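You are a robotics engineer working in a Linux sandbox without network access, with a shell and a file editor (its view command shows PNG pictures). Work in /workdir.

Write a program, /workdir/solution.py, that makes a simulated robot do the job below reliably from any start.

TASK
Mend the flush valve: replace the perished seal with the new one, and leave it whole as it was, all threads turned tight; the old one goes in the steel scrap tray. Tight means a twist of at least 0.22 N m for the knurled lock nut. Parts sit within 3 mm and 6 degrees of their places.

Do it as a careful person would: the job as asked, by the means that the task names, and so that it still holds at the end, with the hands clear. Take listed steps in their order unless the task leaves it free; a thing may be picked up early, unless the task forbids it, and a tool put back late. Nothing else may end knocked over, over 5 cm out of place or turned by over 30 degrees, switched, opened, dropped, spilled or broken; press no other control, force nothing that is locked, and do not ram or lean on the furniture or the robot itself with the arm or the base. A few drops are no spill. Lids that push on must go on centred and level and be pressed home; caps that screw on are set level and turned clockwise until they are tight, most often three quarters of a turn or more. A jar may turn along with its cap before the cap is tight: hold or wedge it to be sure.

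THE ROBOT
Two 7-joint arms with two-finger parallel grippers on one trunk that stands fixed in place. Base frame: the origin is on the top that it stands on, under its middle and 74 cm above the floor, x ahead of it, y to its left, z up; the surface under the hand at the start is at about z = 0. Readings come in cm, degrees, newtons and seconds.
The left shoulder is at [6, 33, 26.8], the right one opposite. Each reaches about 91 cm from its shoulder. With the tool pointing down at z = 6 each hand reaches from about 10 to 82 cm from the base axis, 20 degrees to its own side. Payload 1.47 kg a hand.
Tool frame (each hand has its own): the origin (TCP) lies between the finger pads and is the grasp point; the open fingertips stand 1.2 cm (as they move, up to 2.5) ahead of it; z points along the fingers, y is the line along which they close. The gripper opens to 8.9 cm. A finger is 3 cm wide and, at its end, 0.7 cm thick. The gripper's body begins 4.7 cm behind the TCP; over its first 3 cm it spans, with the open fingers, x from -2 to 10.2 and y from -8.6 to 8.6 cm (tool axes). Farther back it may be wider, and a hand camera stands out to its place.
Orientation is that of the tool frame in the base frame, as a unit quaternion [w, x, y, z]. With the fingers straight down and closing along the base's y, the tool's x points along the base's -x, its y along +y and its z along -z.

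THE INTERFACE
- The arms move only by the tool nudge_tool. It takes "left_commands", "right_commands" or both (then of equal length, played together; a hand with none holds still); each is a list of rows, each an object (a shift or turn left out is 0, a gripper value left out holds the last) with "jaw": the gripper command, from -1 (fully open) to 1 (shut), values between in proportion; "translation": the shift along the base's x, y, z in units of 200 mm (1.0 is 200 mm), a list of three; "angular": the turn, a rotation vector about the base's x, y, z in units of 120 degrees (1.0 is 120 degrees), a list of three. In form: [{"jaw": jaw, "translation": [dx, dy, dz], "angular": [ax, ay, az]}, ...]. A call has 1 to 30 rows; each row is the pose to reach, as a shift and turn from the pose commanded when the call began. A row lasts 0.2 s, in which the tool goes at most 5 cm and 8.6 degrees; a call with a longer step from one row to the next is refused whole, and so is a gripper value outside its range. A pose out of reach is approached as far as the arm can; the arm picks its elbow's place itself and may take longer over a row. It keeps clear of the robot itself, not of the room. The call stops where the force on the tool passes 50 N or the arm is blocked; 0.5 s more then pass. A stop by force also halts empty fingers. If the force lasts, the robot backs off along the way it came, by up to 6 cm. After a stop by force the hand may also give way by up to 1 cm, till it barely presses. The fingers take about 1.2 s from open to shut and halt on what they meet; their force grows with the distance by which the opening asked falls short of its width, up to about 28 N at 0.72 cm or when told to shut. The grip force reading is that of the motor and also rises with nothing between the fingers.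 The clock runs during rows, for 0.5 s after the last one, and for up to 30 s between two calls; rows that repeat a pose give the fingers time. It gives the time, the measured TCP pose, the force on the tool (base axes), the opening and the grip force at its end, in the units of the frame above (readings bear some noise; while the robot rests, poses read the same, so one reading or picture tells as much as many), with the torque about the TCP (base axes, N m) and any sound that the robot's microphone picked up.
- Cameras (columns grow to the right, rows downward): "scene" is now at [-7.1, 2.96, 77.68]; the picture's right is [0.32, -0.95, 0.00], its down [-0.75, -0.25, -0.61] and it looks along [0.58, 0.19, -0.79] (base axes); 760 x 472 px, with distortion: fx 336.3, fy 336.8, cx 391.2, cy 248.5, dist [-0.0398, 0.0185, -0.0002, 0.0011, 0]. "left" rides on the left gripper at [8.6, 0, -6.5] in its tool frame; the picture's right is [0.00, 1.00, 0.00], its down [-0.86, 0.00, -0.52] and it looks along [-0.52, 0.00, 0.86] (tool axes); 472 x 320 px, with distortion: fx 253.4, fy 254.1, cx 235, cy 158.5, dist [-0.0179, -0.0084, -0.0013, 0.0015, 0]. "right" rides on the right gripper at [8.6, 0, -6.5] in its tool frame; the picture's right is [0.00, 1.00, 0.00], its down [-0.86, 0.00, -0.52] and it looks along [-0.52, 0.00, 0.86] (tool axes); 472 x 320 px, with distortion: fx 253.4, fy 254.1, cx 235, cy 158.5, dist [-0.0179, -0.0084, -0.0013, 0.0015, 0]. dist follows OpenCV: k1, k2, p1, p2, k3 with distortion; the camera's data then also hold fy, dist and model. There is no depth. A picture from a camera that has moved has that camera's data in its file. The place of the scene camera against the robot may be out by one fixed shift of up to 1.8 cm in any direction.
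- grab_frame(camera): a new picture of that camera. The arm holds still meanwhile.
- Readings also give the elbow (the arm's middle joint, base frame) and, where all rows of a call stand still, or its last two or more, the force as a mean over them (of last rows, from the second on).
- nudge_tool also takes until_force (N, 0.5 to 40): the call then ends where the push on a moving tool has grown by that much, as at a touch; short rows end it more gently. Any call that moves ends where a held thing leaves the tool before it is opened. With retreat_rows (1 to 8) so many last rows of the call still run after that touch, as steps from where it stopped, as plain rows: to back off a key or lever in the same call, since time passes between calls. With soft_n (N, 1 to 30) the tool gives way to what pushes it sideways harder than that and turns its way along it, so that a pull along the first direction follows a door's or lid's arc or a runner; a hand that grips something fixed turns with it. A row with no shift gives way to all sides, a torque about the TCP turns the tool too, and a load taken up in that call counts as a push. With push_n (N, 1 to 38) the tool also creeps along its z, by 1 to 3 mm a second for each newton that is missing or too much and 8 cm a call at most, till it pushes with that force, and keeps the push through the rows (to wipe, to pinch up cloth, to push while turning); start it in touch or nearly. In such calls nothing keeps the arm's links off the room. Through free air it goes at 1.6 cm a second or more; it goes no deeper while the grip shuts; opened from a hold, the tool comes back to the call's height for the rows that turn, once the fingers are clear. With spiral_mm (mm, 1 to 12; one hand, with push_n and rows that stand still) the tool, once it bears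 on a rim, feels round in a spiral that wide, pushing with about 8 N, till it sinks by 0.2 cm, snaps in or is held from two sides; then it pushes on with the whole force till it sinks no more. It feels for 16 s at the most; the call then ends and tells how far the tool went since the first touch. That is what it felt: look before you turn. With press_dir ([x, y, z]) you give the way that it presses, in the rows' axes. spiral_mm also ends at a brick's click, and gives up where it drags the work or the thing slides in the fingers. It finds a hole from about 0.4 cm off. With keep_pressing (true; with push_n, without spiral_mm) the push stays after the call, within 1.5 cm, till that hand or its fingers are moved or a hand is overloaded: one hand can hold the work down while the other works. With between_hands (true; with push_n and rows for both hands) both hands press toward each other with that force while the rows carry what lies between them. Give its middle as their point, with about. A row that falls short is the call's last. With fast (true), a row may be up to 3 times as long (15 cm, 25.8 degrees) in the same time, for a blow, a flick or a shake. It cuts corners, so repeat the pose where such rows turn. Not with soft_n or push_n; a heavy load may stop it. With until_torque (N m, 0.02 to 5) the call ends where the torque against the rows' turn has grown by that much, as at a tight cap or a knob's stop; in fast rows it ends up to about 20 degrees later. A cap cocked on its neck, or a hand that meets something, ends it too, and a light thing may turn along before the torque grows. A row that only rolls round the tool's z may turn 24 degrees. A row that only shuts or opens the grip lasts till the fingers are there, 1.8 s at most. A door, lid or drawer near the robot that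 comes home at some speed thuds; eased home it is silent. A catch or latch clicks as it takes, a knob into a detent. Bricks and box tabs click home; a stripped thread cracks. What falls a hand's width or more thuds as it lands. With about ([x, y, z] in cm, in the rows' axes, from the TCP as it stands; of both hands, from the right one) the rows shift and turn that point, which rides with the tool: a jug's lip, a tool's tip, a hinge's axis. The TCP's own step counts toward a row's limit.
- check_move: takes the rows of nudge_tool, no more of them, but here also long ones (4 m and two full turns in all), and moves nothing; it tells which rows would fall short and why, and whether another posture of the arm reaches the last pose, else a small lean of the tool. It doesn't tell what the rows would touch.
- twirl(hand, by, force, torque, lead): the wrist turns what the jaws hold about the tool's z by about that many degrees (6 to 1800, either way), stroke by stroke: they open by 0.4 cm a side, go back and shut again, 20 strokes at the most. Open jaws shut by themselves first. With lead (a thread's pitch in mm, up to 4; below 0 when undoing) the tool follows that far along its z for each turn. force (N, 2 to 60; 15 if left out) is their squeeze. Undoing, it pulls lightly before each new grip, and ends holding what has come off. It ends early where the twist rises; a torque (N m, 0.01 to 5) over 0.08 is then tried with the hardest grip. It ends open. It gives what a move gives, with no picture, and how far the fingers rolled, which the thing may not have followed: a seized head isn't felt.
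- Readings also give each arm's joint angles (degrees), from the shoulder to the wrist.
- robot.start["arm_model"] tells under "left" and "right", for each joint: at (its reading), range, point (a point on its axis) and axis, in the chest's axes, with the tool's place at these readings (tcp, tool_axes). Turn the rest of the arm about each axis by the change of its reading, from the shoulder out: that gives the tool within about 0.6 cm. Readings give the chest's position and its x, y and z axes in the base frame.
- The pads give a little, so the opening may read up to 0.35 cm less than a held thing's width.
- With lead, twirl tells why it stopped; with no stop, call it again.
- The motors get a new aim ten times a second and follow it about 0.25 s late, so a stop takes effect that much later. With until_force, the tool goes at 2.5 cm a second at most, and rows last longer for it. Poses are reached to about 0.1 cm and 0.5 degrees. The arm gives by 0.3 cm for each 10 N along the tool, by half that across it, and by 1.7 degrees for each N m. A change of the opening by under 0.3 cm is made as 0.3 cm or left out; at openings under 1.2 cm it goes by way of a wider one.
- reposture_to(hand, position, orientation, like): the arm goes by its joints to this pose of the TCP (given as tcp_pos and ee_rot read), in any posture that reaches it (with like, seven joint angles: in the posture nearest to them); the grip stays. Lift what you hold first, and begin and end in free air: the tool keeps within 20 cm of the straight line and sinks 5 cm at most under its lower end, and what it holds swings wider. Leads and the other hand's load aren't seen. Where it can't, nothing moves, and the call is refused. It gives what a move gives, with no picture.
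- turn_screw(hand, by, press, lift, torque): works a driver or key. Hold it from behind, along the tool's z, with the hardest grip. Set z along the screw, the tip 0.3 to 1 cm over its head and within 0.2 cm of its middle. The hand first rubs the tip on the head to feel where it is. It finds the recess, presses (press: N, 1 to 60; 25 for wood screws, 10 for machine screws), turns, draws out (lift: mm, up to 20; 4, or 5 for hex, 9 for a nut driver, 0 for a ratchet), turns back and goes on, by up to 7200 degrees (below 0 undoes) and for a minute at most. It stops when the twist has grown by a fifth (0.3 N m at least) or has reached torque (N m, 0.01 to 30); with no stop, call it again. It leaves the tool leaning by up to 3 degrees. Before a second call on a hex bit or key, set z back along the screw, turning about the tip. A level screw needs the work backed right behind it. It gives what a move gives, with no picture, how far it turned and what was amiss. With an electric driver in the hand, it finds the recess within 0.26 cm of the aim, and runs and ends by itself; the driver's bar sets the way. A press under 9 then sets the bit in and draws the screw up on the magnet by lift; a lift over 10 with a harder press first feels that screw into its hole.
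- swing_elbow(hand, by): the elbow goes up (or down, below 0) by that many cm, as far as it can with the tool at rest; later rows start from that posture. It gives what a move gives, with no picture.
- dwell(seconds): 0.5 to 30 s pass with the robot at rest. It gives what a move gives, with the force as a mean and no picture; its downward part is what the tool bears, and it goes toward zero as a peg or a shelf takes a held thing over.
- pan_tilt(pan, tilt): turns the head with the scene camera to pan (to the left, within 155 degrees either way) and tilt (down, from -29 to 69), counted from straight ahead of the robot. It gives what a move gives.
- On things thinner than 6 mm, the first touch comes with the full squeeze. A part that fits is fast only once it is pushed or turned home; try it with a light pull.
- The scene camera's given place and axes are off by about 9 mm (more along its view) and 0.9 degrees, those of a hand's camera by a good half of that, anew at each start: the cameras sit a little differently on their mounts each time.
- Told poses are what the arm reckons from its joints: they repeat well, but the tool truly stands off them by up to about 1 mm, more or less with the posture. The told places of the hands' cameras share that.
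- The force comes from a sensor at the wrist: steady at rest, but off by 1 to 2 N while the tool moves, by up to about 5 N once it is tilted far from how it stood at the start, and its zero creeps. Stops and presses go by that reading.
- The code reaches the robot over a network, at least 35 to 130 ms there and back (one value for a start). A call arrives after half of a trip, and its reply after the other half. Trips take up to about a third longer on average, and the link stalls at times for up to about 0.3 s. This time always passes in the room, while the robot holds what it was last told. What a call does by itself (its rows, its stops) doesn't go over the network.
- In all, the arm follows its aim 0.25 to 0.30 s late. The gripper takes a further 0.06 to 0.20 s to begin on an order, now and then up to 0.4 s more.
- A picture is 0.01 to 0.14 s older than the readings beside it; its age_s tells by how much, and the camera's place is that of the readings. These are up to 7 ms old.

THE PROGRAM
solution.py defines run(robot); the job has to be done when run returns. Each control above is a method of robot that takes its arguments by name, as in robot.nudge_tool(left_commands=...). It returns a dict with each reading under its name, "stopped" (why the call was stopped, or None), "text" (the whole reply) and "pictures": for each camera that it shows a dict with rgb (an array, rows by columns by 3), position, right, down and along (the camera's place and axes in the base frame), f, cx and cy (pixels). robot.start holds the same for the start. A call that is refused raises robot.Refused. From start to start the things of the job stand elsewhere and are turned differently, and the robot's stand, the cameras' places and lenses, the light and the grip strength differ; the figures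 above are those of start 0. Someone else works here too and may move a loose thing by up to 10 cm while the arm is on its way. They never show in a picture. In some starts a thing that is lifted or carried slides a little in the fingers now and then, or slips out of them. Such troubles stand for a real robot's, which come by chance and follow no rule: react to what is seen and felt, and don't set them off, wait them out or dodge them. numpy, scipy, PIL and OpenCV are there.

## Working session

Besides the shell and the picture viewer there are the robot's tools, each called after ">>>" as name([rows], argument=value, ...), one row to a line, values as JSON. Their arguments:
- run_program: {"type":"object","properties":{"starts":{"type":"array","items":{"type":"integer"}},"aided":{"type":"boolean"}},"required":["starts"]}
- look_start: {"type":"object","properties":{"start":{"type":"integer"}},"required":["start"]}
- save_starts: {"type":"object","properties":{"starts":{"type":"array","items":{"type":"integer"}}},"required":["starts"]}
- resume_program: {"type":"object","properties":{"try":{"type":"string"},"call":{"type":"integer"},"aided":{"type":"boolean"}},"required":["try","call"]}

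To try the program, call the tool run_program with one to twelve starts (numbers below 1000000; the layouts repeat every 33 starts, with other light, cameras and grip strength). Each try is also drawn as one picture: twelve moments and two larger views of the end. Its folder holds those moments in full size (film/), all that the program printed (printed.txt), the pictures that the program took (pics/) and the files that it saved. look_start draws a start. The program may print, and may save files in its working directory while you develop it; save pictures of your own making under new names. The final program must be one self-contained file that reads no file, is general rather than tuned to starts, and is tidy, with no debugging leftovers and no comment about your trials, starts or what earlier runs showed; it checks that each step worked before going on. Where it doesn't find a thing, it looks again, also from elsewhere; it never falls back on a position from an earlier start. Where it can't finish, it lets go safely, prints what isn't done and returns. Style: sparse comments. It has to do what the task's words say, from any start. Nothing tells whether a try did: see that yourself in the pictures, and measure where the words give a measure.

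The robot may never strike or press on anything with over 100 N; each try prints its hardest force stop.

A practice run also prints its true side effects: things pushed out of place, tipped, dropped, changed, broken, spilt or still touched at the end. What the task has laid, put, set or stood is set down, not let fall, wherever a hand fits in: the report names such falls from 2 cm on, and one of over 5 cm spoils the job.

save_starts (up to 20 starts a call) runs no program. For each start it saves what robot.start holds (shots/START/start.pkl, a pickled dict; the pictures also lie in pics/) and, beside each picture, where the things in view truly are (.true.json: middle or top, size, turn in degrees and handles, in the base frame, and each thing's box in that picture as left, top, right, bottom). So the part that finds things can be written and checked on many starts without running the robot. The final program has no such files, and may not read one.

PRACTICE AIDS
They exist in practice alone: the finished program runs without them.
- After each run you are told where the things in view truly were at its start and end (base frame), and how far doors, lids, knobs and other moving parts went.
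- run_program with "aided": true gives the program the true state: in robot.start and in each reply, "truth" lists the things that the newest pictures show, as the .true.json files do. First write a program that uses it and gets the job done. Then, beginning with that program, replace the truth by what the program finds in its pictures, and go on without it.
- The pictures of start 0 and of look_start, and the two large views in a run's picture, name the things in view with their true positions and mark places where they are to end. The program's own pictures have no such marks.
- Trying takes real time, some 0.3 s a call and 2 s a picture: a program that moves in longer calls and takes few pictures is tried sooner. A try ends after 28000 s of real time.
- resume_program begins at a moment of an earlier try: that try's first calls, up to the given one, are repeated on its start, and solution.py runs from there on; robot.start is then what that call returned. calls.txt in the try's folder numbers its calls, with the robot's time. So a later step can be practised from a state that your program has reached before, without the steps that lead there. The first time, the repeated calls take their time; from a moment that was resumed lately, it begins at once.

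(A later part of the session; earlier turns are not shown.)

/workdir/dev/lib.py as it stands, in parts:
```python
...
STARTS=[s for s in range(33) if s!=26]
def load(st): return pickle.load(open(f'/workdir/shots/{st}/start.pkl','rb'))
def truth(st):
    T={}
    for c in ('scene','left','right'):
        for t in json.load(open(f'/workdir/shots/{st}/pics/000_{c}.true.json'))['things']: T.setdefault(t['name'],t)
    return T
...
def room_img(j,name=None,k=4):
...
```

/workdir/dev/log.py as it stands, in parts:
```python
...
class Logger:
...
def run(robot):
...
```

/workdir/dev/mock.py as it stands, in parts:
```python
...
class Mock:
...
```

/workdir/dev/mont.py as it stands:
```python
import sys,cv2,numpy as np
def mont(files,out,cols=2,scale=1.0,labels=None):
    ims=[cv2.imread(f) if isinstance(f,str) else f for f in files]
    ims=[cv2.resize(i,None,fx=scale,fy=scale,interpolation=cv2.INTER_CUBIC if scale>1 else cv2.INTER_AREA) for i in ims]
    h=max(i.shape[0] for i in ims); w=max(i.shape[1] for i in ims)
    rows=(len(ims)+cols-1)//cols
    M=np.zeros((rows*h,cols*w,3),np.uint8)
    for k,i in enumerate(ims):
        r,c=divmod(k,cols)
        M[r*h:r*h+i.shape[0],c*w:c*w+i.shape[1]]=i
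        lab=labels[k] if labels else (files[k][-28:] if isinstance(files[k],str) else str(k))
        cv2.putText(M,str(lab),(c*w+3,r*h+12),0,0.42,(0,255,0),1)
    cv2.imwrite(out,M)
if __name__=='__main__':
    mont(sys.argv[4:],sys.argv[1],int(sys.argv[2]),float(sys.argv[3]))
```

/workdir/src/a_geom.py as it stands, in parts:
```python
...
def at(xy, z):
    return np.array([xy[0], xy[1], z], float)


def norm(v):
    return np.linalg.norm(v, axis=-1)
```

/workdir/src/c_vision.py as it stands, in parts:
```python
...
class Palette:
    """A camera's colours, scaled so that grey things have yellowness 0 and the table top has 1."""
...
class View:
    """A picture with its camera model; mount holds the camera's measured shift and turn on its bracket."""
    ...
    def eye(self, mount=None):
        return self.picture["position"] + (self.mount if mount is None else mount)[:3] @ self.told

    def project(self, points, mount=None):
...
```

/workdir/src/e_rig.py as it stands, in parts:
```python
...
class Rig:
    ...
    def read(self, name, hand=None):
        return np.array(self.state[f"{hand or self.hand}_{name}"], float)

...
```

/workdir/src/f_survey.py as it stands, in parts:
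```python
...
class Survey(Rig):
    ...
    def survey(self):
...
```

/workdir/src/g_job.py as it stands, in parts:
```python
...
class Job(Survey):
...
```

>>> run_program(starts=[2,3,4,5,6,7,8,9,10,11,12,13], aided=true)

```text
start 2: the program ran to its end; ended at 16 s after 13 calls; force stops 0; side effects: none; picture: runs/022_start2/film.png
truly, at the start (base frame, cm): flush valve base middle [49.4, 26.3, 8.1], turned 158.0 degrees; new seal middle [29.4, 18.7, 2.3], turned -169.0 degrees; overflow tube middle [49.4, 26.3, 8.2], turned 158.0 degrees; valve float middle [49.4, 26.3, 6.0], turned 158.0 degrees; valve housing middle [49.4, 26.3, 7.8], turned 158.0 degrees; knurled lock nut middle [49.4, 26.3, 15.2], turned 158.0 degrees; perished seal middle [49.4, 26.3, 3.5], turned 158.0 degrees; scrap top [77.5, 11.9, 0.4], turned 166.0 degrees; valve leaflet middle [50.7, -15.2, 13.3], turned 164.0 degrees; seal board middle [29.4, 18.7, 1.4], turned -169.0 degrees
truly, at the end (base frame, cm): flush valve base middle [49.4, 26.3, 8.1], turned 158.0 degrees; new seal middle [29.4, 18.7, 2.3], turned -169.0 degrees; overflow tube middle [49.4, 26.3, 8.2], turned 158.0 degrees; valve float middle [49.4, 26.3, 6.0], turned 158.0 degrees; valve housing middle [49.4, 26.3, 7.8], turned 158.0 degrees; knurled lock nut middle [49.4, 26.3, 15.2], turned 158.0 degrees; perished seal middle [49.4, 26.3, 3.5], turned 158.0 degrees; scrap top [77.5, 11.9, 0.4], turned 166.0 degrees; small t-shirt middle [13.9, -12.8, 3.2], its own corners (two of the hem, then the upper outer ends) [[13.5, -4.9, 0.1], [14.3, -12.1, 0.1], [4.1, -17.7, 0.1], [21.6, -7.3, 0.1]], the middle of its top edge [11.7, -21.2, 0.5], 21% lying open; seal board middle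 [29.4, 18.7, 1.4], turned -169.0 degrees; steel scrap tray middle [77.5, 11.9, 1.4], turned 166.0 degrees
stopped after survey
calls 13 sim 15.8 real 29

start 3: the program ran to its end; ended at 21 s after 17 calls; force stops 0; side effects: none; picture: runs/022_start3/film.png
truly, at the start (base frame, cm): flush valve base middle [10.7, 15.7, 8.1], turned 91.0 degrees; valve housing middle [10.7, 15.7, 7.8], turned 91.0 degrees; knurled lock nut middle [10.7, 15.7, 15.2], turned 91.0 degrees; scrap top [28.0, -15.3, 0.4], turned 109.0 degrees; steel scrap tray middle [28.0, -15.3, 1.4], turned 109.0 degrees
truly, at the end (base frame, cm): flush valve base middle [10.7, 15.7, 8.1], turned 91.0 degrees; new seal middle [21.2, 44.0, 2.3], turned 65.0 degrees; overflow tube middle [10.7, 15.7, 8.2], turned 91.0 degrees; valve float middle [10.7, 15.7, 6.0], turned 91.0 degrees; valve housing middle [10.7, 15.7, 7.8], turned 91.0 degrees; knurled lock nut middle [10.7, 15.7, 15.2], turned 91.0 degrees; perished seal middle [10.7, 15.7, 3.5], turned 91.0 degrees; scrap top [28.0, -15.3, 0.4], turned 109.0 degrees; small t-shirt middle [-12.8, 56.1, 3.2], its own corners (two of the hem, then the upper outer ends) [[-4.9, 56.5, 0.1], [-12.1, 55.7, 0.1], [-17.7, 65.9, 0.1], [-7.3, 48.4, 0.1]], the middle of its top edge [-21.2, 58.3, 0.5], 21% lying open; purple towel middle [-10.8, -22.3, 1.8], its own corners [[-8.6, -29.0, 0.3], [-1.6, -14.3, 0.3], [-22.6, -12.5, 0.3], [-10.6, -27.7, 4.8]], 32% lying open; valve leaflet middle [-17.7, 21.9, 13.3], turned 84.0 degrees
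stopped after survey
calls 17 sim 21.2 real 36

start 4: the program ran to its end; ended at 28 s after 19 calls; force stops 0; side effects: none; picture: runs/022_start4/film.png
truly, at the start (base frame, cm): flush valve base middle [8.0, -17.1, 8.1], turned -130.0 degrees; valve housing middle [8.0, -17.1, 7.8], turned -130.0 degrees; knurled lock nut middle [8.0, -17.1, 15.2], turned -130.0 degrees; perished seal middle [8.0, -17.1, 3.5], turned -130.0 degrees; scrap top [10.9, 10.9, 0.4], turned -90.0 degrees; small t-shirt middle [42.8, -56.1, 3.2], its own corners (two of the hem, then the upper outer ends) [[34.9, -56.5, 0.1], [42.1, -55.7, 0.1], [47.7, -65.9, 0.1], [37.3, -48.4, 0.1]], the middle of its top edge [51.2, -58.3, 0.5], 21% lying open; valve leaflet middle [45.2, -19.1, 13.3], turned -81.0 degrees; purple towel middle [40.8, 22.2, 1.8], its own corners [[38.6, 29.0, 0.3], [31.6, 14.3, 0.3], [52.6, 12.5, 0.3], [40.6, 27.7, 4.8]], 32% lying open; steel scrap tray middle [10.9, 10.9, 1.4], turned -90.0 degrees
truly, at the end (base frame, cm): flush valve base middle [8.0, -17.1, 8.1], turned -130.0 degrees; new seal middle [13.4, -52.1, 2.3], turned -119.0 degrees; overflow tube middle [8.0, -17.1, 8.2], turned -130.0 degrees; valve float middle [8.0, -17.1, 6.0], turned -130.0 degrees; valve housing middle [8.0, -17.1, 7.8], turned -130.0 degrees; knurled lock nut middle [8.0, -17.1, 15.2], turned -130.0 degrees; perished seal middle [8.0, -17.1, 3.5], turned -130.0 degrees; scrap top [10.9, 10.9, 0.4], turned -90.0 degrees; steel scrap tray middle [10.9, 10.9, 1.4], turned -90.0 degrees; seal board middle [13.4, -52.1, 1.4], turned -119.0 degrees
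stopped after survey
calls 19 sim 28.2 real 47

start 5: the program ran to its end; ended at 15 s after 12 calls; force stops 0; side effects: none; picture: runs/022_start5/film.png
truly, at the start (base frame, cm): flush valve base middle [51.1, 23.5, 8.1], turned 127.0 degrees; new seal middle [20.8, 23.1, 2.3], turned -172.0 degrees; overflow tube middle [51.1, 23.5, 8.2], turned 127.0 degrees; valve float middle [51.1, 23.5, 6.0], turned 127.0 degrees; valve housing middle [51.1, 23.5, 7.8], turned 127.0 degrees; knurled lock nut middle [51.1, 23.5, 15.2], turned 127.0 degrees; perished seal middle [51.1, 23.5, 3.5], turned 127.0 degrees; scrap top [83.3, 28.3, 0.4], turned -168.0 degrees; valve leaflet middle [57.6, -17.8, 13.3], turned 169.0 degrees; small t-shirt middle [13.9, -12.8, 3.2], its own corners (two of the hem, then the upper outer ends) [[13.5, -4.9, 0.1], [14.3, -12.1, 0.1], [4.1, -17.7, 0.1], [21.6, -7.3, 0.1]], the middle of its top edge [11.7, -21.2, 0.5], 21% lying open; seal board middle [20.8, 23.1, 1.4], turned -172.0 degrees
truly, at the end (base frame, cm): flush valve base middle [51.1, 23.5, 8.1], turned 127.0 degrees; new seal middle [20.8, 23.1, 2.3], turned -172.0 degrees; overflow tube middle [51.1, 23.5, 8.2], turned 127.0 degrees; valve float middle [51.1, 23.5, 6.0], turned 127.0 degrees; valve housing middle [51.1, 23.5, 7.8], turned 127.0 degrees; knurled lock nut middle [51.1, 23.5, 15.2], turned 127.0 degrees; perished seal middle [51.1, 23.5, 3.5], turned 127.0 degrees; scrap top [83.3, 28.3, 0.4], turned -168.0 degrees; small t-shirt middle [13.9, -12.8, 3.2], its own corners (two of the hem, then the upper outer ends) [[13.5, -4.9, 0.1], [14.3, -12.1, 0.1], [4.1, -17.7, 0.1], [21.6, -7.3, 0.1]], the middle of its top edge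 [11.7, -21.2, 0.5], 21% lying open; seal board middle [20.8, 23.1, 1.4], turned -172.0 degrees
stopped after survey
calls 12 sim 14.5 real 24

start 6: the program ran to its end; ended at 18 s after 14 calls; force stops 0; side effects: none; picture: runs/022_start6/film.png
truly, at the start (base frame, cm): flush valve base middle [46.0, 11.9, 8.1], turned 113.0 degrees; new seal middle [26.3, 21.1, 2.3], turned 153.0 degrees; overflow tube middle [46.0, 11.9, 8.2], turned 113.0 degrees; valve float middle [46.0, 11.9, 6.0], turned 113.0 degrees; valve housing middle [46.0, 11.9, 7.8], turned 113.0 degrees; knurled lock nut middle [46.0, 11.9, 15.2], turned 113.0 degrees; perished seal middle [46.0, 11.9, 3.5], turned 113.0 degrees; scrap top [78.3, 7.4, 0.4], turned -170.0 degrees; valve leaflet middle [55.5, -14.6, 13.3], turned -173.0 degrees; seal board middle [26.3, 21.1, 1.4], turned 153.0 degrees; small t-shirt middle [13.9, -12.8, 3.2], its own corners (two of the hem, then the upper outer ends) [[13.5, -4.9, 0.1], [14.3, -12.1, 0.1], [4.1, -17.7, 0.1], [21.6, -7.3, 0.1]], the middle of its top edge [11.7, -21.2, 0.5], 21% lying open
truly, at the end (base frame, cm): flush valve base middle [46.0, 11.9, 8.1], turned 113.0 degrees; new seal middle [26.3, 21.1, 2.3], turned 153.0 degrees; overflow tube middle [46.0, 11.9, 8.2], turned 113.0 degrees; valve float middle [46.0, 11.9, 6.0], turned 113.0 degrees; valve housing middle [46.0, 11.9, 7.8], turned 113.0 degrees; knurled lock nut middle [46.0, 11.9, 15.2], turned 113.0 degrees; perished seal middle [46.0, 11.9, 3.5], turned 113.0 degrees; scrap top [78.3, 7.4, 0.4], turned -170.0 degrees; valve leaflet middle [55.5, -14.6, 13.3], turned -173.0 degrees; seal board middle [26.3, 21.1, 1.4], turned 153.0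 degrees
stopped after survey
calls 14 sim 17.7 real 27

start 7: the program ran to its end; ended at 18 s after 16 calls; force stops 0; side effects: none; picture: runs/022_start7/film.png
truly, at the start (base frame, cm): flush valve base middle [3.0, -19.4, 8.1], turned -99.0 degrees; valve housing middle [3.0, -19.4, 7.8], turned -99.0 degrees; knurled lock nut middle [3.0, -19.4, 15.2], turned -99.0 degrees; scrap top [17.6, 6.4, 0.4], turned -76.0 degrees; valve leaflet middle [39.7, -27.4, 13.3], turned -93.0 degrees; small t-shirt middle [37.8, -61.1, 3.2], its own corners (two of the hem, then the upper outer ends) [[29.9, -61.5, 0.1], [37.1, -60.7, 0.1], [42.7, -70.9, 0.1], [32.3, -53.4, 0.1]], the middle of its top edge [46.2, -63.3, 0.5], 21% lying open; purple towel middle [35.8, 17.3, 1.8], its own corners [[33.6, 24.0, 0.3], [26.6, 9.3, 0.3], [47.6, 7.5, 0.3], [35.6, 22.7, 4.8]], 32% lying open; steel scrap tray middle [17.6, 6.4, 1.4], turned -76.0 degrees; seal board middle [9.2, -52.4, 1.4], turned -112.0 degrees
truly, at the end (base frame, cm): flush valve base middle [3.0, -19.4, 8.1], turned -99.0 degrees; new seal middle [9.2, -52.4, 2.3], turned -112.0 degrees; overflow tube middle [3.0, -19.4, 8.2], turned -99.0 degrees; valve housing middle [3.0, -19.4, 7.8], turned -99.0 degrees; knurled lock nut middle [3.0, -19.4, 15.2], turned -99.0 degrees; perished seal middle [3.0, -19.4, 3.5], turned -99.0 degrees; scrap top [17.6, 6.4, 0.4], turned -76.0 degrees; steel scrap tray middle [17.6, 6.4, 1.4], turned -76.0 degrees; seal board middle [9.2, -52.4, 1.4], turned -112.0 degrees
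stopped after survey
calls 16 sim 18.3 real 30

start 8: the program ran to its end; ended at 15 s after 12 calls; force stops 0; side effects: none; picture: runs/022_start8/film.png
truly, at the start (base frame, cm): flush valve base middle [39.5, 5.7, 8.1], turned 137.0 degrees; new seal middle [24.6, 28.1, 2.3], turned -166.0 degrees; overflow tube middle [39.5, 5.7, 8.2], turned 137.0 degrees; valve float middle [39.5, 5.7, 6.0], turned 137.0 degrees; valve housing middle [39.5, 5.7, 7.8], turned 137.0 degrees; knurled lock nut middle [39.5, 5.7, 15.2], turned 137.0 degrees; perished seal middle [39.5, 5.7, 3.5], turned 137.0 degrees; scrap top [82.5, 27.5, 0.4], turned -163.0 degrees; valve leaflet middle [57.6, -15.8, 13.3], turned 174.0 degrees; seal board middle [24.6, 28.1, 1.4], turned -166.0 degrees; small t-shirt middle [13.9, -12.8, 3.2], its own corners (two of the hem, then the upper outer ends) [[13.5, -4.9, 0.1], [14.3, -12.1, 0.1], [4.1, -17.7, 0.1], [21.6, -7.3, 0.1]], the middle of its top edge [11.7, -21.2, 0.5], 21% lying open
truly, at the end (base frame, cm): flush valve base middle [39.5, 5.7, 8.1], turned 137.0 degrees; new seal middle [24.6, 28.1, 2.3], turned -166.0 degrees; overflow tube middle [39.5, 5.7, 8.2], turned 137.0 degrees; valve float middle [39.5, 5.7, 6.0], turned 137.0 degrees; valve housing middle [39.5, 5.7, 7.8], turned 137.0 degrees; knurled lock nut middle [39.5, 5.7, 15.2], turned 137.0 degrees; perished seal middle [39.5, 5.7, 3.5], turned 137.0 degrees; scrap top [82.5, 27.5, 0.4], turned -163.0 degrees; small t-shirt middle [13.9, -12.8, 3.2], its own corners (two of the hem, then the upper outer ends) [[13.5, -4.9, 0.1], [14.3, -12.1, 0.1], [4.1, -17.7, 0.1], [21.6, -7.3, 0.1]], the middle of its top edge [11.7, -21.2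, 0.5], 21% lying open; valve leaflet middle [57.6, -15.8, 13.3], turned 174.0 degrees
stopped after survey
calls 12 sim 15.3 real 26

start 9: the program ran to its end; ended at 14 s after 11 calls; force stops 0; side effects: none; picture: runs/022_start9/film.png
truly, at the start (base frame, cm): flush valve base middle [39.4, 12.9, 8.1], turned -164.0 degrees; new seal middle [27.0, 27.1, 2.3], turned 166.0 degrees; overflow tube middle [39.4, 12.9, 8.2], turned -164.0 degrees; valve float middle [39.4, 12.9, 6.0], turned -164.0 degrees; valve housing middle [39.4, 12.9, 7.8], turned -164.0 degrees; knurled lock nut middle [39.4, 12.9, 15.2], turned -164.0 degrees; perished seal middle [39.4, 12.9, 3.5], turned -164.0 degrees; scrap top [85.5, 27.5, 0.4], turned 170.0 degrees; valve leaflet middle [54.1, -18.3, 13.3], turned 173.0 degrees; seal board middle [27.0, 27.1, 1.4], turned 166.0 degrees
truly, at the end (base frame, cm): flush valve base middle [39.4, 12.9, 8.1], turned -164.0 degrees; new seal middle [27.0, 27.1, 2.3], turned 166.0 degrees; overflow tube middle [39.4, 12.9, 8.2], turned -164.0 degrees; valve float middle [39.4, 12.9, 6.0], turned -164.0 degrees; valve housing middle [39.4, 12.9, 7.8], turned -164.0 degrees; knurled lock nut middle [39.4, 12.9, 15.2], turned -164.0 degrees; perished seal middle [39.4, 12.9, 3.5], turned -164.0 degrees; scrap top [85.5, 27.5, 0.4], turned 170.0 degrees; small t-shirt middle [13.9, -12.8, 3.2], its own corners (two of the hem, then the upper outer ends) [[13.5, -4.9, 0.1], [14.3, -12.1, 0.1], [4.1, -17.7, 0.1], [21.6, -7.3, 0.1]], the middle of its top edge [11.7, -21.2, 0.5], 21% lying open; seal board middle [27.0, 27.1, 1.4], turned 166.0 degrees; valve leaflet middle [54.1, -18.3, 13.3], turned 173.0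 degrees
stopped after survey
calls 11 sim 14.2 real 24

start 10: the program ran to its end; ended at 15 s after 12 calls; force stops 0; side effects: none; picture: runs/022_start10/film.png
truly, at the start (base frame, cm): flush valve base middle [46.1, 6.4, 8.1], turned 122.0 degrees; new seal middle [26.1, 29.5, 2.3], turned -168.0 degrees; overflow tube middle [46.1, 6.4, 8.2], turned 122.0 degrees; valve float middle [46.1, 6.4, 6.0], turned 122.0 degrees; valve housing middle [46.1, 6.4, 7.8], turned 122.0 degrees; knurled lock nut middle [46.1, 6.4, 15.2], turned 122.0 degrees; perished seal middle [46.1, 6.4, 3.5], turned 122.0 degrees; scrap top [78.1, 31.9, 0.4], turned -179.0 degrees; valve leaflet middle [52.4, -17.4, 13.3], turned 172.0 degrees; seal board middle [26.1, 29.5, 1.4], turned -168.0 degrees; small t-shirt middle [13.9, -12.8, 3.2], its own corners (two of the hem, then the upper outer ends) [[13.5, -4.9, 0.1], [14.3, -12.1, 0.1], [4.1, -17.7, 0.1], [21.6, -7.3, 0.1]], the middle of its top edge [11.7, -21.2, 0.5], 21% lying open; steel scrap tray middle [78.1, 31.9, 1.4], turned -179.0 degrees
truly, at the end (base frame, cm): flush valve base middle [46.1, 6.4, 8.1], turned 122.0 degrees; new seal middle [26.1, 29.5, 2.3], turned -168.0 degrees; overflow tube middle [46.1, 6.4, 8.2], turned 122.0 degrees; valve float middle [46.1, 6.4, 6.0], turned 122.0 degrees; valve housing middle [46.1, 6.4, 7.8], turned 122.0 degrees; knurled lock nut middle [46.1, 6.4, 15.2], turned 122.0 degrees; perished seal middle [46.1, 6.4, 3.5], turned 122.0 degrees; scrap top [78.1, 31.9, 0.4], turned -179.0 degrees; small t-shirt middle [13.9, -12.8, 3.2], its own corners (two of the hem, then the upper outer ends) [[13.5, -4.9, 0.1], [14.3, -12.1, 0.1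], [4.1, -17.7, 0.1], [21.6, -7.3, 0.1]], the middle of its top edge [11.7, -21.2, 0.5], 21% lying open; steel scrap tray middle [78.1, 31.9, 1.4], turned -179.0 degrees
stopped after survey
calls 12 sim 14.5 real 25

start 11: the program ran to its end; ended at 20 s after 14 calls; force stops 0; side effects: none; picture: runs/022_start11/film.png
truly, at the start (base frame, cm): flush valve base middle [42.8, 11.7, 8.1], turned 127.0 degrees; new seal middle [23.9, 25.0, 2.3], turned 162.0 degrees; overflow tube middle [42.8, 11.7, 8.2], turned 127.0 degrees; valve float middle [42.8, 11.7, 6.0], turned 127.0 degrees; valve housing middle [42.8, 11.7, 7.8], turned 127.0 degrees; knurled lock nut middle [42.8, 11.7, 15.2], turned 127.0 degrees; perished seal middle [42.8, 11.7, 3.5], turned 127.0 degrees; scrap top [85.6, 13.3, 0.4], turned 157.0 degrees; valve leaflet middle [52.6, -14.1, 13.3], turned -177.0 degrees; seal board middle [23.9, 25.0, 1.4], turned 162.0 degrees; small t-shirt middle [13.9, -12.8, 3.2], its own corners (two of the hem, then the upper outer ends) [[13.5, -4.9, 0.1], [14.3, -12.1, 0.1], [4.1, -17.7, 0.1], [21.6, -7.3, 0.1]], the middle of its top edge [11.7, -21.2, 0.5], 21% lying open
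truly, at the end (base frame, cm): flush valve base middle [42.8, 11.7, 8.1], turned 127.0 degrees; scrap top [85.6, 13.3, 0.4], turned 157.0 degrees; valve leaflet middle [52.6, -14.1, 13.3], turned -177.0 degrees; small t-shirt middle [13.9, -12.8, 3.2], its own corners (two of the hem, then the upper outer ends) [[13.5, -4.9, 0.1], [14.3, -12.1, 0.1], [4.1, -17.7, 0.1], [21.6, -7.3, 0.1]], the middle of its top edge [11.7, -21.2, 0.5], 21% lying open
stopped after survey
calls 14 sim 19.9 real 31

start 12: the program ran to its end; ended at 14 s after 10 calls; force stops 0; side effects: none; picture: runs/022_start12/film.png
truly, at the start (base frame, cm): flush valve base middle [39.3, 22.9, 8.1], turned -142.0 degrees; new seal middle [22.3, 30.1, 2.3], turned 158.0 degrees; overflow tube middle [39.3, 22.9, 8.2], turned -142.0 degrees; valve float middle [39.3, 22.9, 6.0], turned -142.0 degrees; valve housing middle [39.3, 22.9, 7.8], turned -142.0 degrees; knurled lock nut middle [39.3, 22.9, 15.2], turned -142.0 degrees; perished seal middle [39.3, 22.9, 3.5], turned -142.0 degrees; scrap top [84.5, 10.2, 0.4], turned 179.0 degrees; valve leaflet middle [55.4, -17.0, 13.3], turned 163.0 degrees; seal board middle [22.3, 30.1, 1.4], turned 158.0 degrees
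truly, at the end (base frame, cm): flush valve base middle [39.3, 22.9, 8.1], turned -142.0 degrees; overflow tube middle [39.3, 22.9, 8.2], turned -142.0 degrees; valve housing middle [39.3, 22.9, 7.8], turned -142.0 degrees; knurled lock nut middle [39.3, 22.9, 15.2], turned -142.0 degrees; perished seal middle [39.3, 22.9, 3.5], turned -142.0 degrees; valve leaflet middle [55.4, -17.0, 13.3], turned 163.0 degrees; candle middle [40.0, -59.0, 29.8], turned -180.0 degrees
stopped after survey
calls 10 sim 14.1 real 24

start 13: the program ran to its end; ended at 20 s after 16 calls; force stops 0; side effects: none; picture: runs/022_start13/film.png
truly, at the start (base frame, cm): flush valve base middle [22.9, -40.3, 8.1], turned -130.0 degrees; new seal middle [4.9, -50.1, 2.3], turned -114.0 degrees; overflow tube middle [22.9, -40.3, 8.2], turned -130.0 degrees; valve float middle [22.9, -40.3, 6.0], turned -130.0 degrees; valve housing middle [22.9, -40.3, 7.8], turned -130.0 degrees; knurled lock nut middle [22.9, -40.3, 15.2], turned -130.0 degrees; perished seal middle [22.9, -40.3, 3.5], turned -130.0 degrees; scrap top [13.4, 9.5, 0.4], turned -76.0 degrees; valve leaflet middle [42.9, -24.1, 13.3], turned -96.0 degrees; seal board middle [4.9, -50.1, 1.4], turned -114.0 degrees; purple towel middle [35.8, 17.2, 1.8], its own corners [[33.6, 24.0, 0.3], [26.6, 9.3, 0.3], [47.6, 7.5, 0.3], [35.6, 22.7, 4.8]], 32% lying open; small t-shirt middle [37.8, -61.1, 3.2], its own corners (two of the hem, then the upper outer ends) [[29.9, -61.5, 0.1], [37.1, -60.7, 0.1], [42.7, -70.9, 0.1], [32.3, -53.4, 0.1]], the middle of its top edge [46.2, -63.3, 0.5], 21% lying open; steel scrap tray middle [13.4, 9.5, 1.4], turned -76.0 degrees
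truly, at the end (base frame, cm): flush valve base middle [22.9, -40.3, 8.1], turned -130.0 degrees; new seal middle [4.9, -50.1, 2.3], turned -114.0 degrees; overflow tube middle [22.9, -40.3, 8.2], turned -130.0 degrees; valve float middle [22.9, -40.3, 6.0], turned -130.0 degrees; valve housing middle [22.9, -40.3, 7.8], turned -130.0 degrees; knurled lock nut middle [22.9, -40.3, 15.2], turned -130.0 degrees; perished seal middle [22.9, -40.3, 3.5], turned -130.0 degrees; scrap top [13.4, 9.5, 0.4], turned -76.0 degrees; steel scrap tray middle [13.4, 9.5, 1.4], turned -76.0 degrees; small t-shirt middle [37.8, -61.1, 3.2], its own corners (two of the hem, then the upper outer ends) [[29.9, -61.5, 0.1], [37.1, -60.7, 0.1], [42.7, -70.9, 0.1], [32.3, -53.4, 0.1]], the middle of its top edge [46.2, -63.3, 0.5], 21% lying open; seal board middle [4.9, -50.1, 1.4], turned -114.0 degrees
stopped after survey
calls 16 sim 19.7 real 33
```

```bash
cat /tmp/load.txt
```

```text
0.32 0.20 0.11 1/144 3353
```

```bash
cd /workdir; cat > dev/layouts.py <<'E'
exec(open('/workdir/dev/lib.py').read())
L={}
for st in STARTS:
    T=truth(st)
    for f in glob.glob(f'/workdir/runs/*_start{st}/replay.pkl'):
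        s,rec=pickle.load(open(f,'rb'))
        for r in [s]+[r[2] for r in rec[:25] if isinstance(r[2],dict)]:
            for t in r.get('truth') or []: T.setdefault(t['name'],t)
    L[st]=T
    g=lambda n:(T[n].get('centre') or T[n].get('top'))[:2] if n in T else None
    print(st,*[g(n) for n in('flush valve base','new seal','scrap','valve leaflet','small t-shirt','purple towel')],[n for n in T if n in('candle','potted plant')])
pickle.dump(L,open('/workdir/dev/layouts.pkl','wb'))
E
python3 dev/layouts.py
cat > /tmp/d.py <<'E'
exec(open('/workdir/dev/lib.py').read())
exec(open('/workdir/dev/log.py').read())
os.chdir('/tmp/m')
class R: 
    class Refused(Exception): pass
    start=None
ims=[]
for f in ['021_start0','021_start17','021_start1','021_start27','022_start3','022_start7','022_start8','022_start13']:
    REPLAY=(f'/workdir/runs/{f}/replay.pkl',999)
    j=Job(Logger(R)); j.survey(); print(f,j.room.centre,j.room.half,np.degrees(np.arctan2(j.room.sides[1,0],j.room.sides[0,0])))
    ims.append(room_img(j,k=3)[20:340,60:420])
cv2.imwrite('/tmp/room.png',np.vstack([np.hstack(ims[:4]),np.hstack(ims[4:])]))
E
python3 /tmp/d.py
```

```text
0 [48.2, 24.7] [25.1, 28.5] [78.9, 28.2] [53.8, -13.7] [13.9, -12.8] None []
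1 [15.8, 16.5] [13.7, -0.2] [12.4, 56.1] [47.2, 22.9] [42.8, -16.1] [40.8, 62.3] []
2 [49.4, 26.3] [29.4, 18.7] [77.5, 11.9] [50.7, -15.2] [13.9, -12.8] None []
3 [10.7, 15.7] [21.2, 44.0] [28.0, -15.3] [-17.7, 21.9] [-12.8, 56.1] [-10.8, -22.3] []
4 [8.0, -17.1] [13.4, -52.1] [10.9, 10.9] [45.2, -19.1] [42.8, -56.1] [40.8, 22.2] []
5 [51.1, 23.5] [20.8, 23.1] [83.3, 28.3] [57.6, -17.8] [13.9, -12.8] None []
6 [46.0, 11.9] [26.3, 21.1] [78.3, 7.4] [55.5, -14.6] [13.9, -12.8] None []
7 [3.0, -19.4] [9.2, -52.4] [17.6, 6.4] [39.7, -27.4] [37.8, -61.1] [35.8, 17.3] ['potted plant', 'candle']
8 [39.5, 5.7] [24.6, 28.1] [82.5, 27.5] [57.6, -15.8] [13.9, -12.8] None []
9 [39.4, 12.9] [27.0, 27.1] [85.5, 27.5] [54.1, -18.3] [13.9, -12.8] None []
10 [46.1, 6.4] [26.1, 29.5] [78.1, 31.9] [52.4, -17.4] [13.9, -12.8] None []
11 [42.8, 11.7] [23.9, 25.0] [85.6, 13.3] [52.6, -14.1] [13.9, -12.8] None []
12 [39.3, 22.9] [22.3, 30.1] [84.5, 10.2] [55.4, -17.0] [13.9, -12.8] None ['candle']
13 [22.9, -40.3] [4.9, -50.1] [13.4, 9.5] [42.9, -24.1] [37.8, -61.1] [35.8, 17.2] []
14 [45.3, 18.9] [22.6, 14.1] [79.1, 11.2] [52.0, -14.9] None None []
15 [21.1, -23.6] None [13.4, 10.4] [46.1, -18.3] [42.8, -56.1] [40.8, 22.3] []
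16 [47.1, 19.1] [25.0, 25.3] [84.2, 30.4] [51.0, -15.4] None [92.3, -10.8] []
17 [3.6, -11.0] [7.2, -50.4] [1.3, 14.8] [44.7, -13.5] [42.8, -56.1] [40.8, 22.3] []
18 [7.3, -18.4] [0.8, -54.0] [11.9, 12.7] [41.3, -27.3] [37.8, -61.1] [35.8, 17.2] []
19 [16.7, -21.9] None [7.8, 14.4] [46.0, -22.0] [42.8, -56.1] [40.8, 22.3] []
20 [23.9, -28.8] None [21.0, 8.5] [47.2, -21.4] [42.8, -56.1] [40.8, 22.2] []
21 [22.2, -34.4] [6.7, -45.8] [4.6, 14.5] [44.4, -18.4] None [40.8, 22.2] []
22 [41.1, 9.2] [21.1, 18.9] [87.2, 12.3] [53.4, -13.8] [13.9, -12.8] None []
23 [38.5, 19.5] [22.6, 21.6] [78.4, 10.3] [57.4, -16.6] None None []
24 [45.3, 19.8] [28.1, 29.2] [81.8, 7.6] [59.7, -13.7] [13.9, -12.8] None []
25 [23.8, -30.8] [2.1, -47.3] [7.0, 13.9] [45.7, -20.2] [42.8, -56.1] [40.8, 22.2] []
27 [1.6, 17.8] [15.9, -18.4] [18.7, 45.5] [44.2, 9.0] [42.8, -26.1] [40.8, 52.3] ['candle']
28 [52.1, 12.6] [26.8, 29.6] [80.9, 13.5] [48.9, -15.0] [13.9, -12.8] None []
29 [42.1, 24.1] [26.2, 15.5] [86.2, 11.2] [55.6, -17.4] None None []
30 [57.1, 11.1] [26.9, 23.1] [86.0, 15.1] [58.5, -15.0] [13.9, -12.8] None []
31 [53.5, 26.9] [26.3, 24.2] [81.5, 27.4] [55.5, -16.2] [13.9, -12.8] None []
32 [40.7, 11.9] [19.0, 21.7] [78.0, 26.1] [49.7, -15.2] [13.9, -12.8] None []
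021_start0 [51.75 -2.25] [39.75 59.25] 89.99999999999999
021_start17 [ 33.   -15.75] [42.   63.75] 0.0
021_start1 [28.78 11.29] [39.5  50.24] 2.12109637260437
021_start27 [32.75 14.87] [43.2  63.82] 1.301952600479126
022_start3 [-3.   17.87] [41.24 62.21] 0.9877604842185975
022_start7 [ 26.25 -21.  ] [41.25 61.5 ] 0.0
022_start8 [54.75 -1.5 ] [63.75 40.5 ] 0.0
022_start13 [ 27.   -20.25] [40.5  60.75] 0.0
```

View /tmp/room.png

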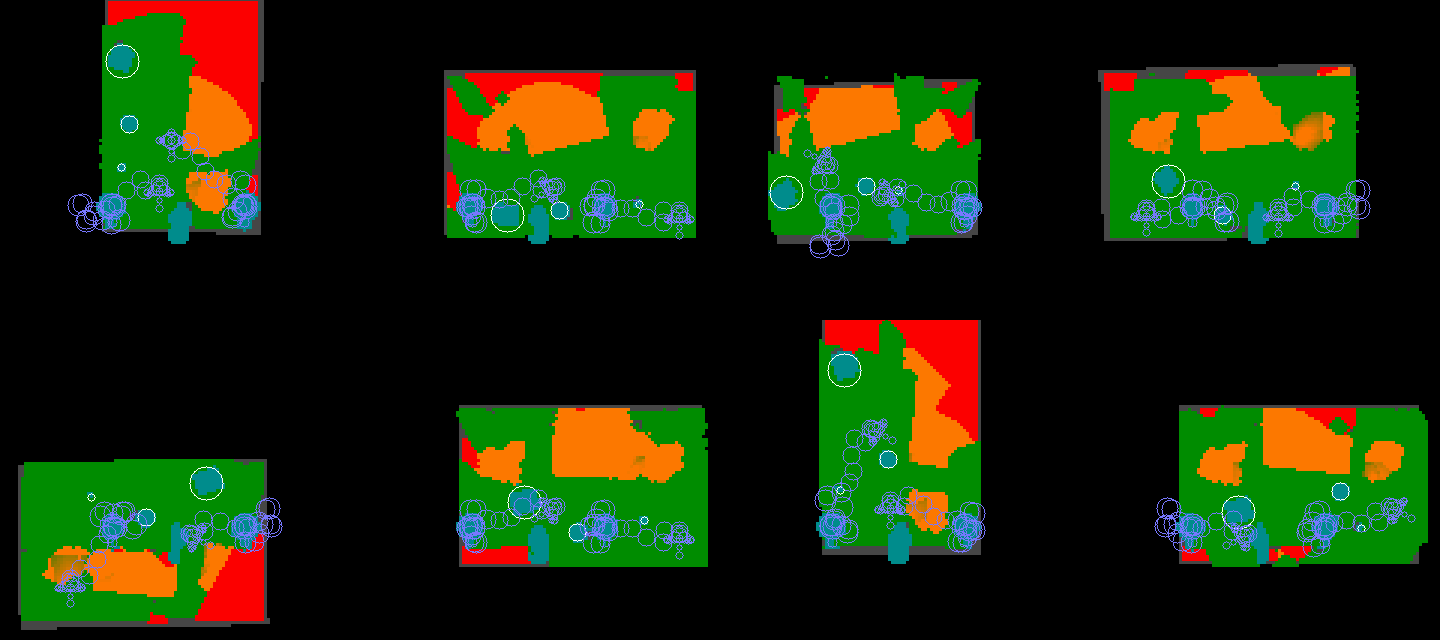

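```bash
cd /workdir; cat >> dev/mock.py <<'E'
def layout(st):
    L=pickle.load(open('/workdir/dev/layouts.pkl','rb')); T=dict(L[st])
    T.setdefault('new seal',{'centre':[6,-50,2.3]})
    if T['scrap']['top'][0]>70:
        T.setdefault('small t-shirt',L[0]['small t-shirt']); T.setdefault('purple towel',L[16]['purple towel']); c,half=[55,-2],[60,40]
    else:
        t=T['purple towel']['centre']; c,half=np.array(t[:2])-np.array([8.8,37.3])*(-1 if st==3 else 1),[40,60]
        T.setdefault('small t-shirt',L[17]['small t-shirt'])
    return T,(np.array(c,float),np.eye(2),np.array(half,float))
E
cat > dev/m2.py <<'E'
import os; os.environ['OMP_NUM_THREADS']=os.environ['OPENBLAS_NUM_THREADS']='1'
exec(open('/workdir/dev/mock.py').read())
exec(open('/workdir/dev/log.py').read())
import io,contextlib,multiprocessing as mp
cv2.setNumThreads(1)
def one(st):
    os.makedirs(f'/tmp/m/{st}',exist_ok=True); os.chdir(f'/tmp/m/{st}')
    m=Mock(st,*layout(st)); out=io.StringIO()
    with contextlib.redirect_stdout(out): run(m)
    ok=all(norm(m.parts[n].p-at(m.valve,m.parts[n].seat))<.3 for n in('new','tube','hous','nut')) and norm(m.parts['old'].p[:2]-m.tray)<3
    lines=out.getvalue().strip().split('\n')
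    return f"{st} {'OK' if ok else 'FAIL'} {m.last[0]} {' | '.join(l for l in lines[-4:] if not l.startswith('The seal is'))} {({k:v for k,v in m.worst.items() if v[0]<2.5 and (k!='table' or v[0]<0.5)})}"
if __name__=='__main__':
    with mp.Pool(2) as p:
        for r in p.imap(one,[int(a) for a in sys.argv[1:]] or STARTS): print(r,flush=True)
E
time python3 dev/m2.py
```

```text
0 OK l calls 198 sim 333.5 real 10 {'edge': (-4.4, 7)}
1 OK l calls 203 sim 348.4 real 12 {'edge': (0.0, 171)}
2 OK l calls 203 sim 339.6 real 11 {}
3 OK l calls 455 sim 613.6 real 12 {'box0': (-1.3, 426)}
4 FAIL r Not finished: neither arm has a clear way to the valve, the new seal and the tray | calls 12 sim 12.5 real 3 {}
5 OK l calls 199 sim 335.4 real 10 {'edge': (-4.0, 100)}
6 OK l calls 204 sim 340.2 real 11 {}
7 FAIL r Not finished: neither arm has a clear way to the valve, the new seal and the tray | calls 18 sim 22.9 real 4 {}
8 OK l calls 235 sim 368.6 real 11 {'box0': (0.6, 198), 'edge': (-0.7, 1)}
9 OK l calls 199 sim 348.0 real 13 {}
10 FAIL l Not finished: the scrap tray can't be found | calls 110 sim 169.1 real 9 {'box0': (2.1, 27)}
11 OK l calls 202 sim 348.9 real 10 {'box0': (2.0, 2), 'edge': (-2.3, 1)}
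12 OK l calls 199 sim 336.7 real 13 {'edge': (0.0, 82)}
13 OK r calls 317 sim 466.1 real 17 {'box0': (0.1, 157)}
14 OK l calls 201 sim 337.7 real 13 {'edge': (0.5, 1)}
15 OK r calls 205 sim 354.3 real 17 {'box0': (2.2, 79), 'edge': (-0.5, 104)}
16 OK l calls 203 sim 339.4 real 11 {'box0': (2.3, 2)}
17 FAIL r Not finished: neither arm has a clear way to the valve, the new seal and the tray | calls 12 sim 11.6 real 4 {}
18 FAIL l Not finished: neither arm has a clear way to the valve, the new seal and the tray | calls 15 sim 15.6 real 4 {}
19 FAIL r Not finished: neither arm has a clear way to the valve, the new seal and the tray | calls 12 sim 12.5 real 4 {'box0': (2.3, 2)}
20 OK r calls 202 sim 355.8 real 16 {'box0': (2.0, 1)}
21 OK r calls 208 sim 361.6 real 17 {'mast': (1.3, 33), 'box0': (1.5, 84), 'edge': (-3.2, 122)}
22 OK l calls 201 sim 338.9 real 13 {'edge': (0.1, 1)}
23 OK l calls 198 sim 342.1 real 11 {'edge': (-3.4, 1)}
24 OK l calls 201 sim 339.2 real 11 {}
25 OK r calls 204 sim 351.6 real 16 {'edge': (-1.7, 74)}
27 FAIL r Not finished: neither arm has a clear way to the valve, the new seal and the tray | calls 14 sim 13.6 real 3 {}
28 OK l calls 200 sim 340.7 real 11 {'edge': (-3.3, 9)}
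29 OK l calls 196 sim 340.1 real 10 {}
30 OK l calls 203 sim 346.2 real 12 {'edge': (-0.2, 1)}
31 OK l calls 198 sim 336.2 real 11 {'edge': (-3.6, 78)}
32 OK l calls 200 sim 341.8 real 11 {}
real	3m2.850s
user	5m43.710s
sys	0m6.976s
```

```bash
cd /workdir; ls runs/021_start0/pics runs/022_start12/pics | tr '\n' ' '; python3 dev/mont.py /tmp/a.png 2 1 runs/021_start0/pics/007_scene.png runs/021_start0/pics/005_scene.png runs/021_start27/pics/005_scene.png runs/021_start27/pics/003_scene.png 2>&1 | tail -1
```

```text
runs/021_start0/pics: 000_left.json 000_left.png 000_right.json 000_right.png 000_scene.json 000_scene.png 003_scene.json 003_scene.png 005_scene.json 005_scene.png 007_scene.json 007_scene.png 009_left.json 009_left.png 013_left.json 013_left.png 015_left.json 015_left.png 018_left.json 018_left.png 020_left.json 020_left.png 022_left.json 022_left.png  runs/022_start12/pics: 000_left.json 000_left.png 000_right.json 000_right.png 000_scene.json 000_scene.png 002_scene.json 002_scene.png 004_scene.json 004_scene.png 006_scene.json 006_scene.png 008_right.json 008_right.png 011_right.json 011_right.png 
```

View /tmp/a.png

```text
The path /tmp/a.png does not exist. Please provide a valid path.
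```

```bash
cd /workdir; cat dev/mont.py; python3 dev/mont.py /tmp/a.png 2 1 runs/021_start0/pics/007_scene.png runs/021_start0/pics/005_scene.png runs/021_start27/pics/005_scene.png runs/021_start27/pics/003_scene.png; ls runs/021_start27/pics | head -20
```

```text
import sys,cv2,numpy as np
def mont(files,out,cols=2,scale=1.0,labels=None):
    ims=[cv2.imread(f) if isinstance(f,str) else f for f in files]
    ims=[cv2.resize(i,None,fx=scale,fy=scale,interpolation=cv2.INTER_CUBIC if scale>1 else cv2.INTER_AREA) for i in ims]
    h=max(i.shape[0] for i in ims); w=max(i.shape[1] for i in ims)
    rows=(len(ims)+cols-1)//cols
    M=np.zeros((rows*h,cols*w,3),np.uint8)
    for k,i in enumerate(ims):
        r,c=divmod(k,cols)
        M[r*h:r*h+i.shape[0],c*w:c*w+i.shape[1]]=i
        lab=labels[k] if labels else (files[k][-28:] if isinstance(files[k],str) else str(k))
        cv2.putText(M,str(lab),(c*w+3,r*h+12),0,0.42,(0,255,0),1)
    cv2.imwrite(out,M)
if __name__=='__main__':
    mont(sys.argv[4:],sys.argv[1],int(sys.argv[2]),float(sys.argv[3]))
000_left.json
000_left.png
000_right.json
000_right.png
000_scene.json
000_scene.png
004_scene.json
004_scene.png
006_scene.json
006_scene.png
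008_scene.json
008_scene.png
010_right.json
010_right.png
013_right.json
013_right.png
015_left.json
015_left.png
018_right.json
018_right.png[ WARN:0@0.045] global loadsave.cpp:275 findDecoder imread_('runs/021_start27/pics/005_scene.png'): can't open/read file: check file path/integrity
[ WARN:0@0.045] global loadsave.cpp:275 findDecoder imread_('runs/021_start27/pics/003_scene.png'): can't open/read file: check file path/integrity
Traceback (most recent call last):
  File "/workdir/dev/mont.py", line 15, in <module>
    mont(sys.argv[4:],sys.argv[1],int(sys.argv[2]),float(sys.argv[3]))
    ~~~~^^^^^^^^^^^^^^^^^^^^^^^^^^^^^^^^^^^^^^^^^^^^^^^^^^^^^^^^^^^^^^
  File "/workdir/dev/mont.py", line 4, in mont
    ims=[cv2.resize(i,None,fx=scale,fy=scale,interpolation=cv2.INTER_CUBIC if scale>1 else cv2.INTER_AREA) for i in ims]
         ~~~~~~~~~~^^^^^^^^^^^^^^^^^^^^^^^^^^^^^^^^^^^^^^^^^^^^^^^^^^^^^^^^^^^^^^^^^^^^^^^^^^^^^^^^^^^^^^^
cv2.error: OpenCV(4.12.0) /io/opencv/modules/imgproc/src/resize.cpp:4208: error: (-215:Assertion failed) !ssize.empty() in function 'resize'
```

```bash
cd /workdir; cat > /tmp/d.py <<'E'
exec(open('/workdir/dev/lib.py').read())
s,rec=pickle.load(open('runs/021_start0/replay.pkl','rb'))
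p=[r[2]['pictures']['scene'] for r in rec if r[0]=='grab_frame' and r[1]['camera']=='scene'][2]
v=View(p,Palette(),np.zeros(6)); im=p['rgb'][:,:,::-1].copy()
for y,z,c in ((-42,0,(0,255,0)),(-52,0,(0,0,255)),(-59,24,(255,0,0)),(-52,24,(0,255,255)),(-59,-74,(255,0,255))):
    uv=v.project(np.array([(x,y,z) for x in range(-10,100,5)],float))
    for u in uv: cv2.circle(im,tuple(u.astype(int)),2,c,-1)
cv2.imwrite('/tmp/a.png',cv2.resize(im,None,fx=1.5,fy=1.5))
E
python3 /tmp/d.py
```

```text
(no output)
```

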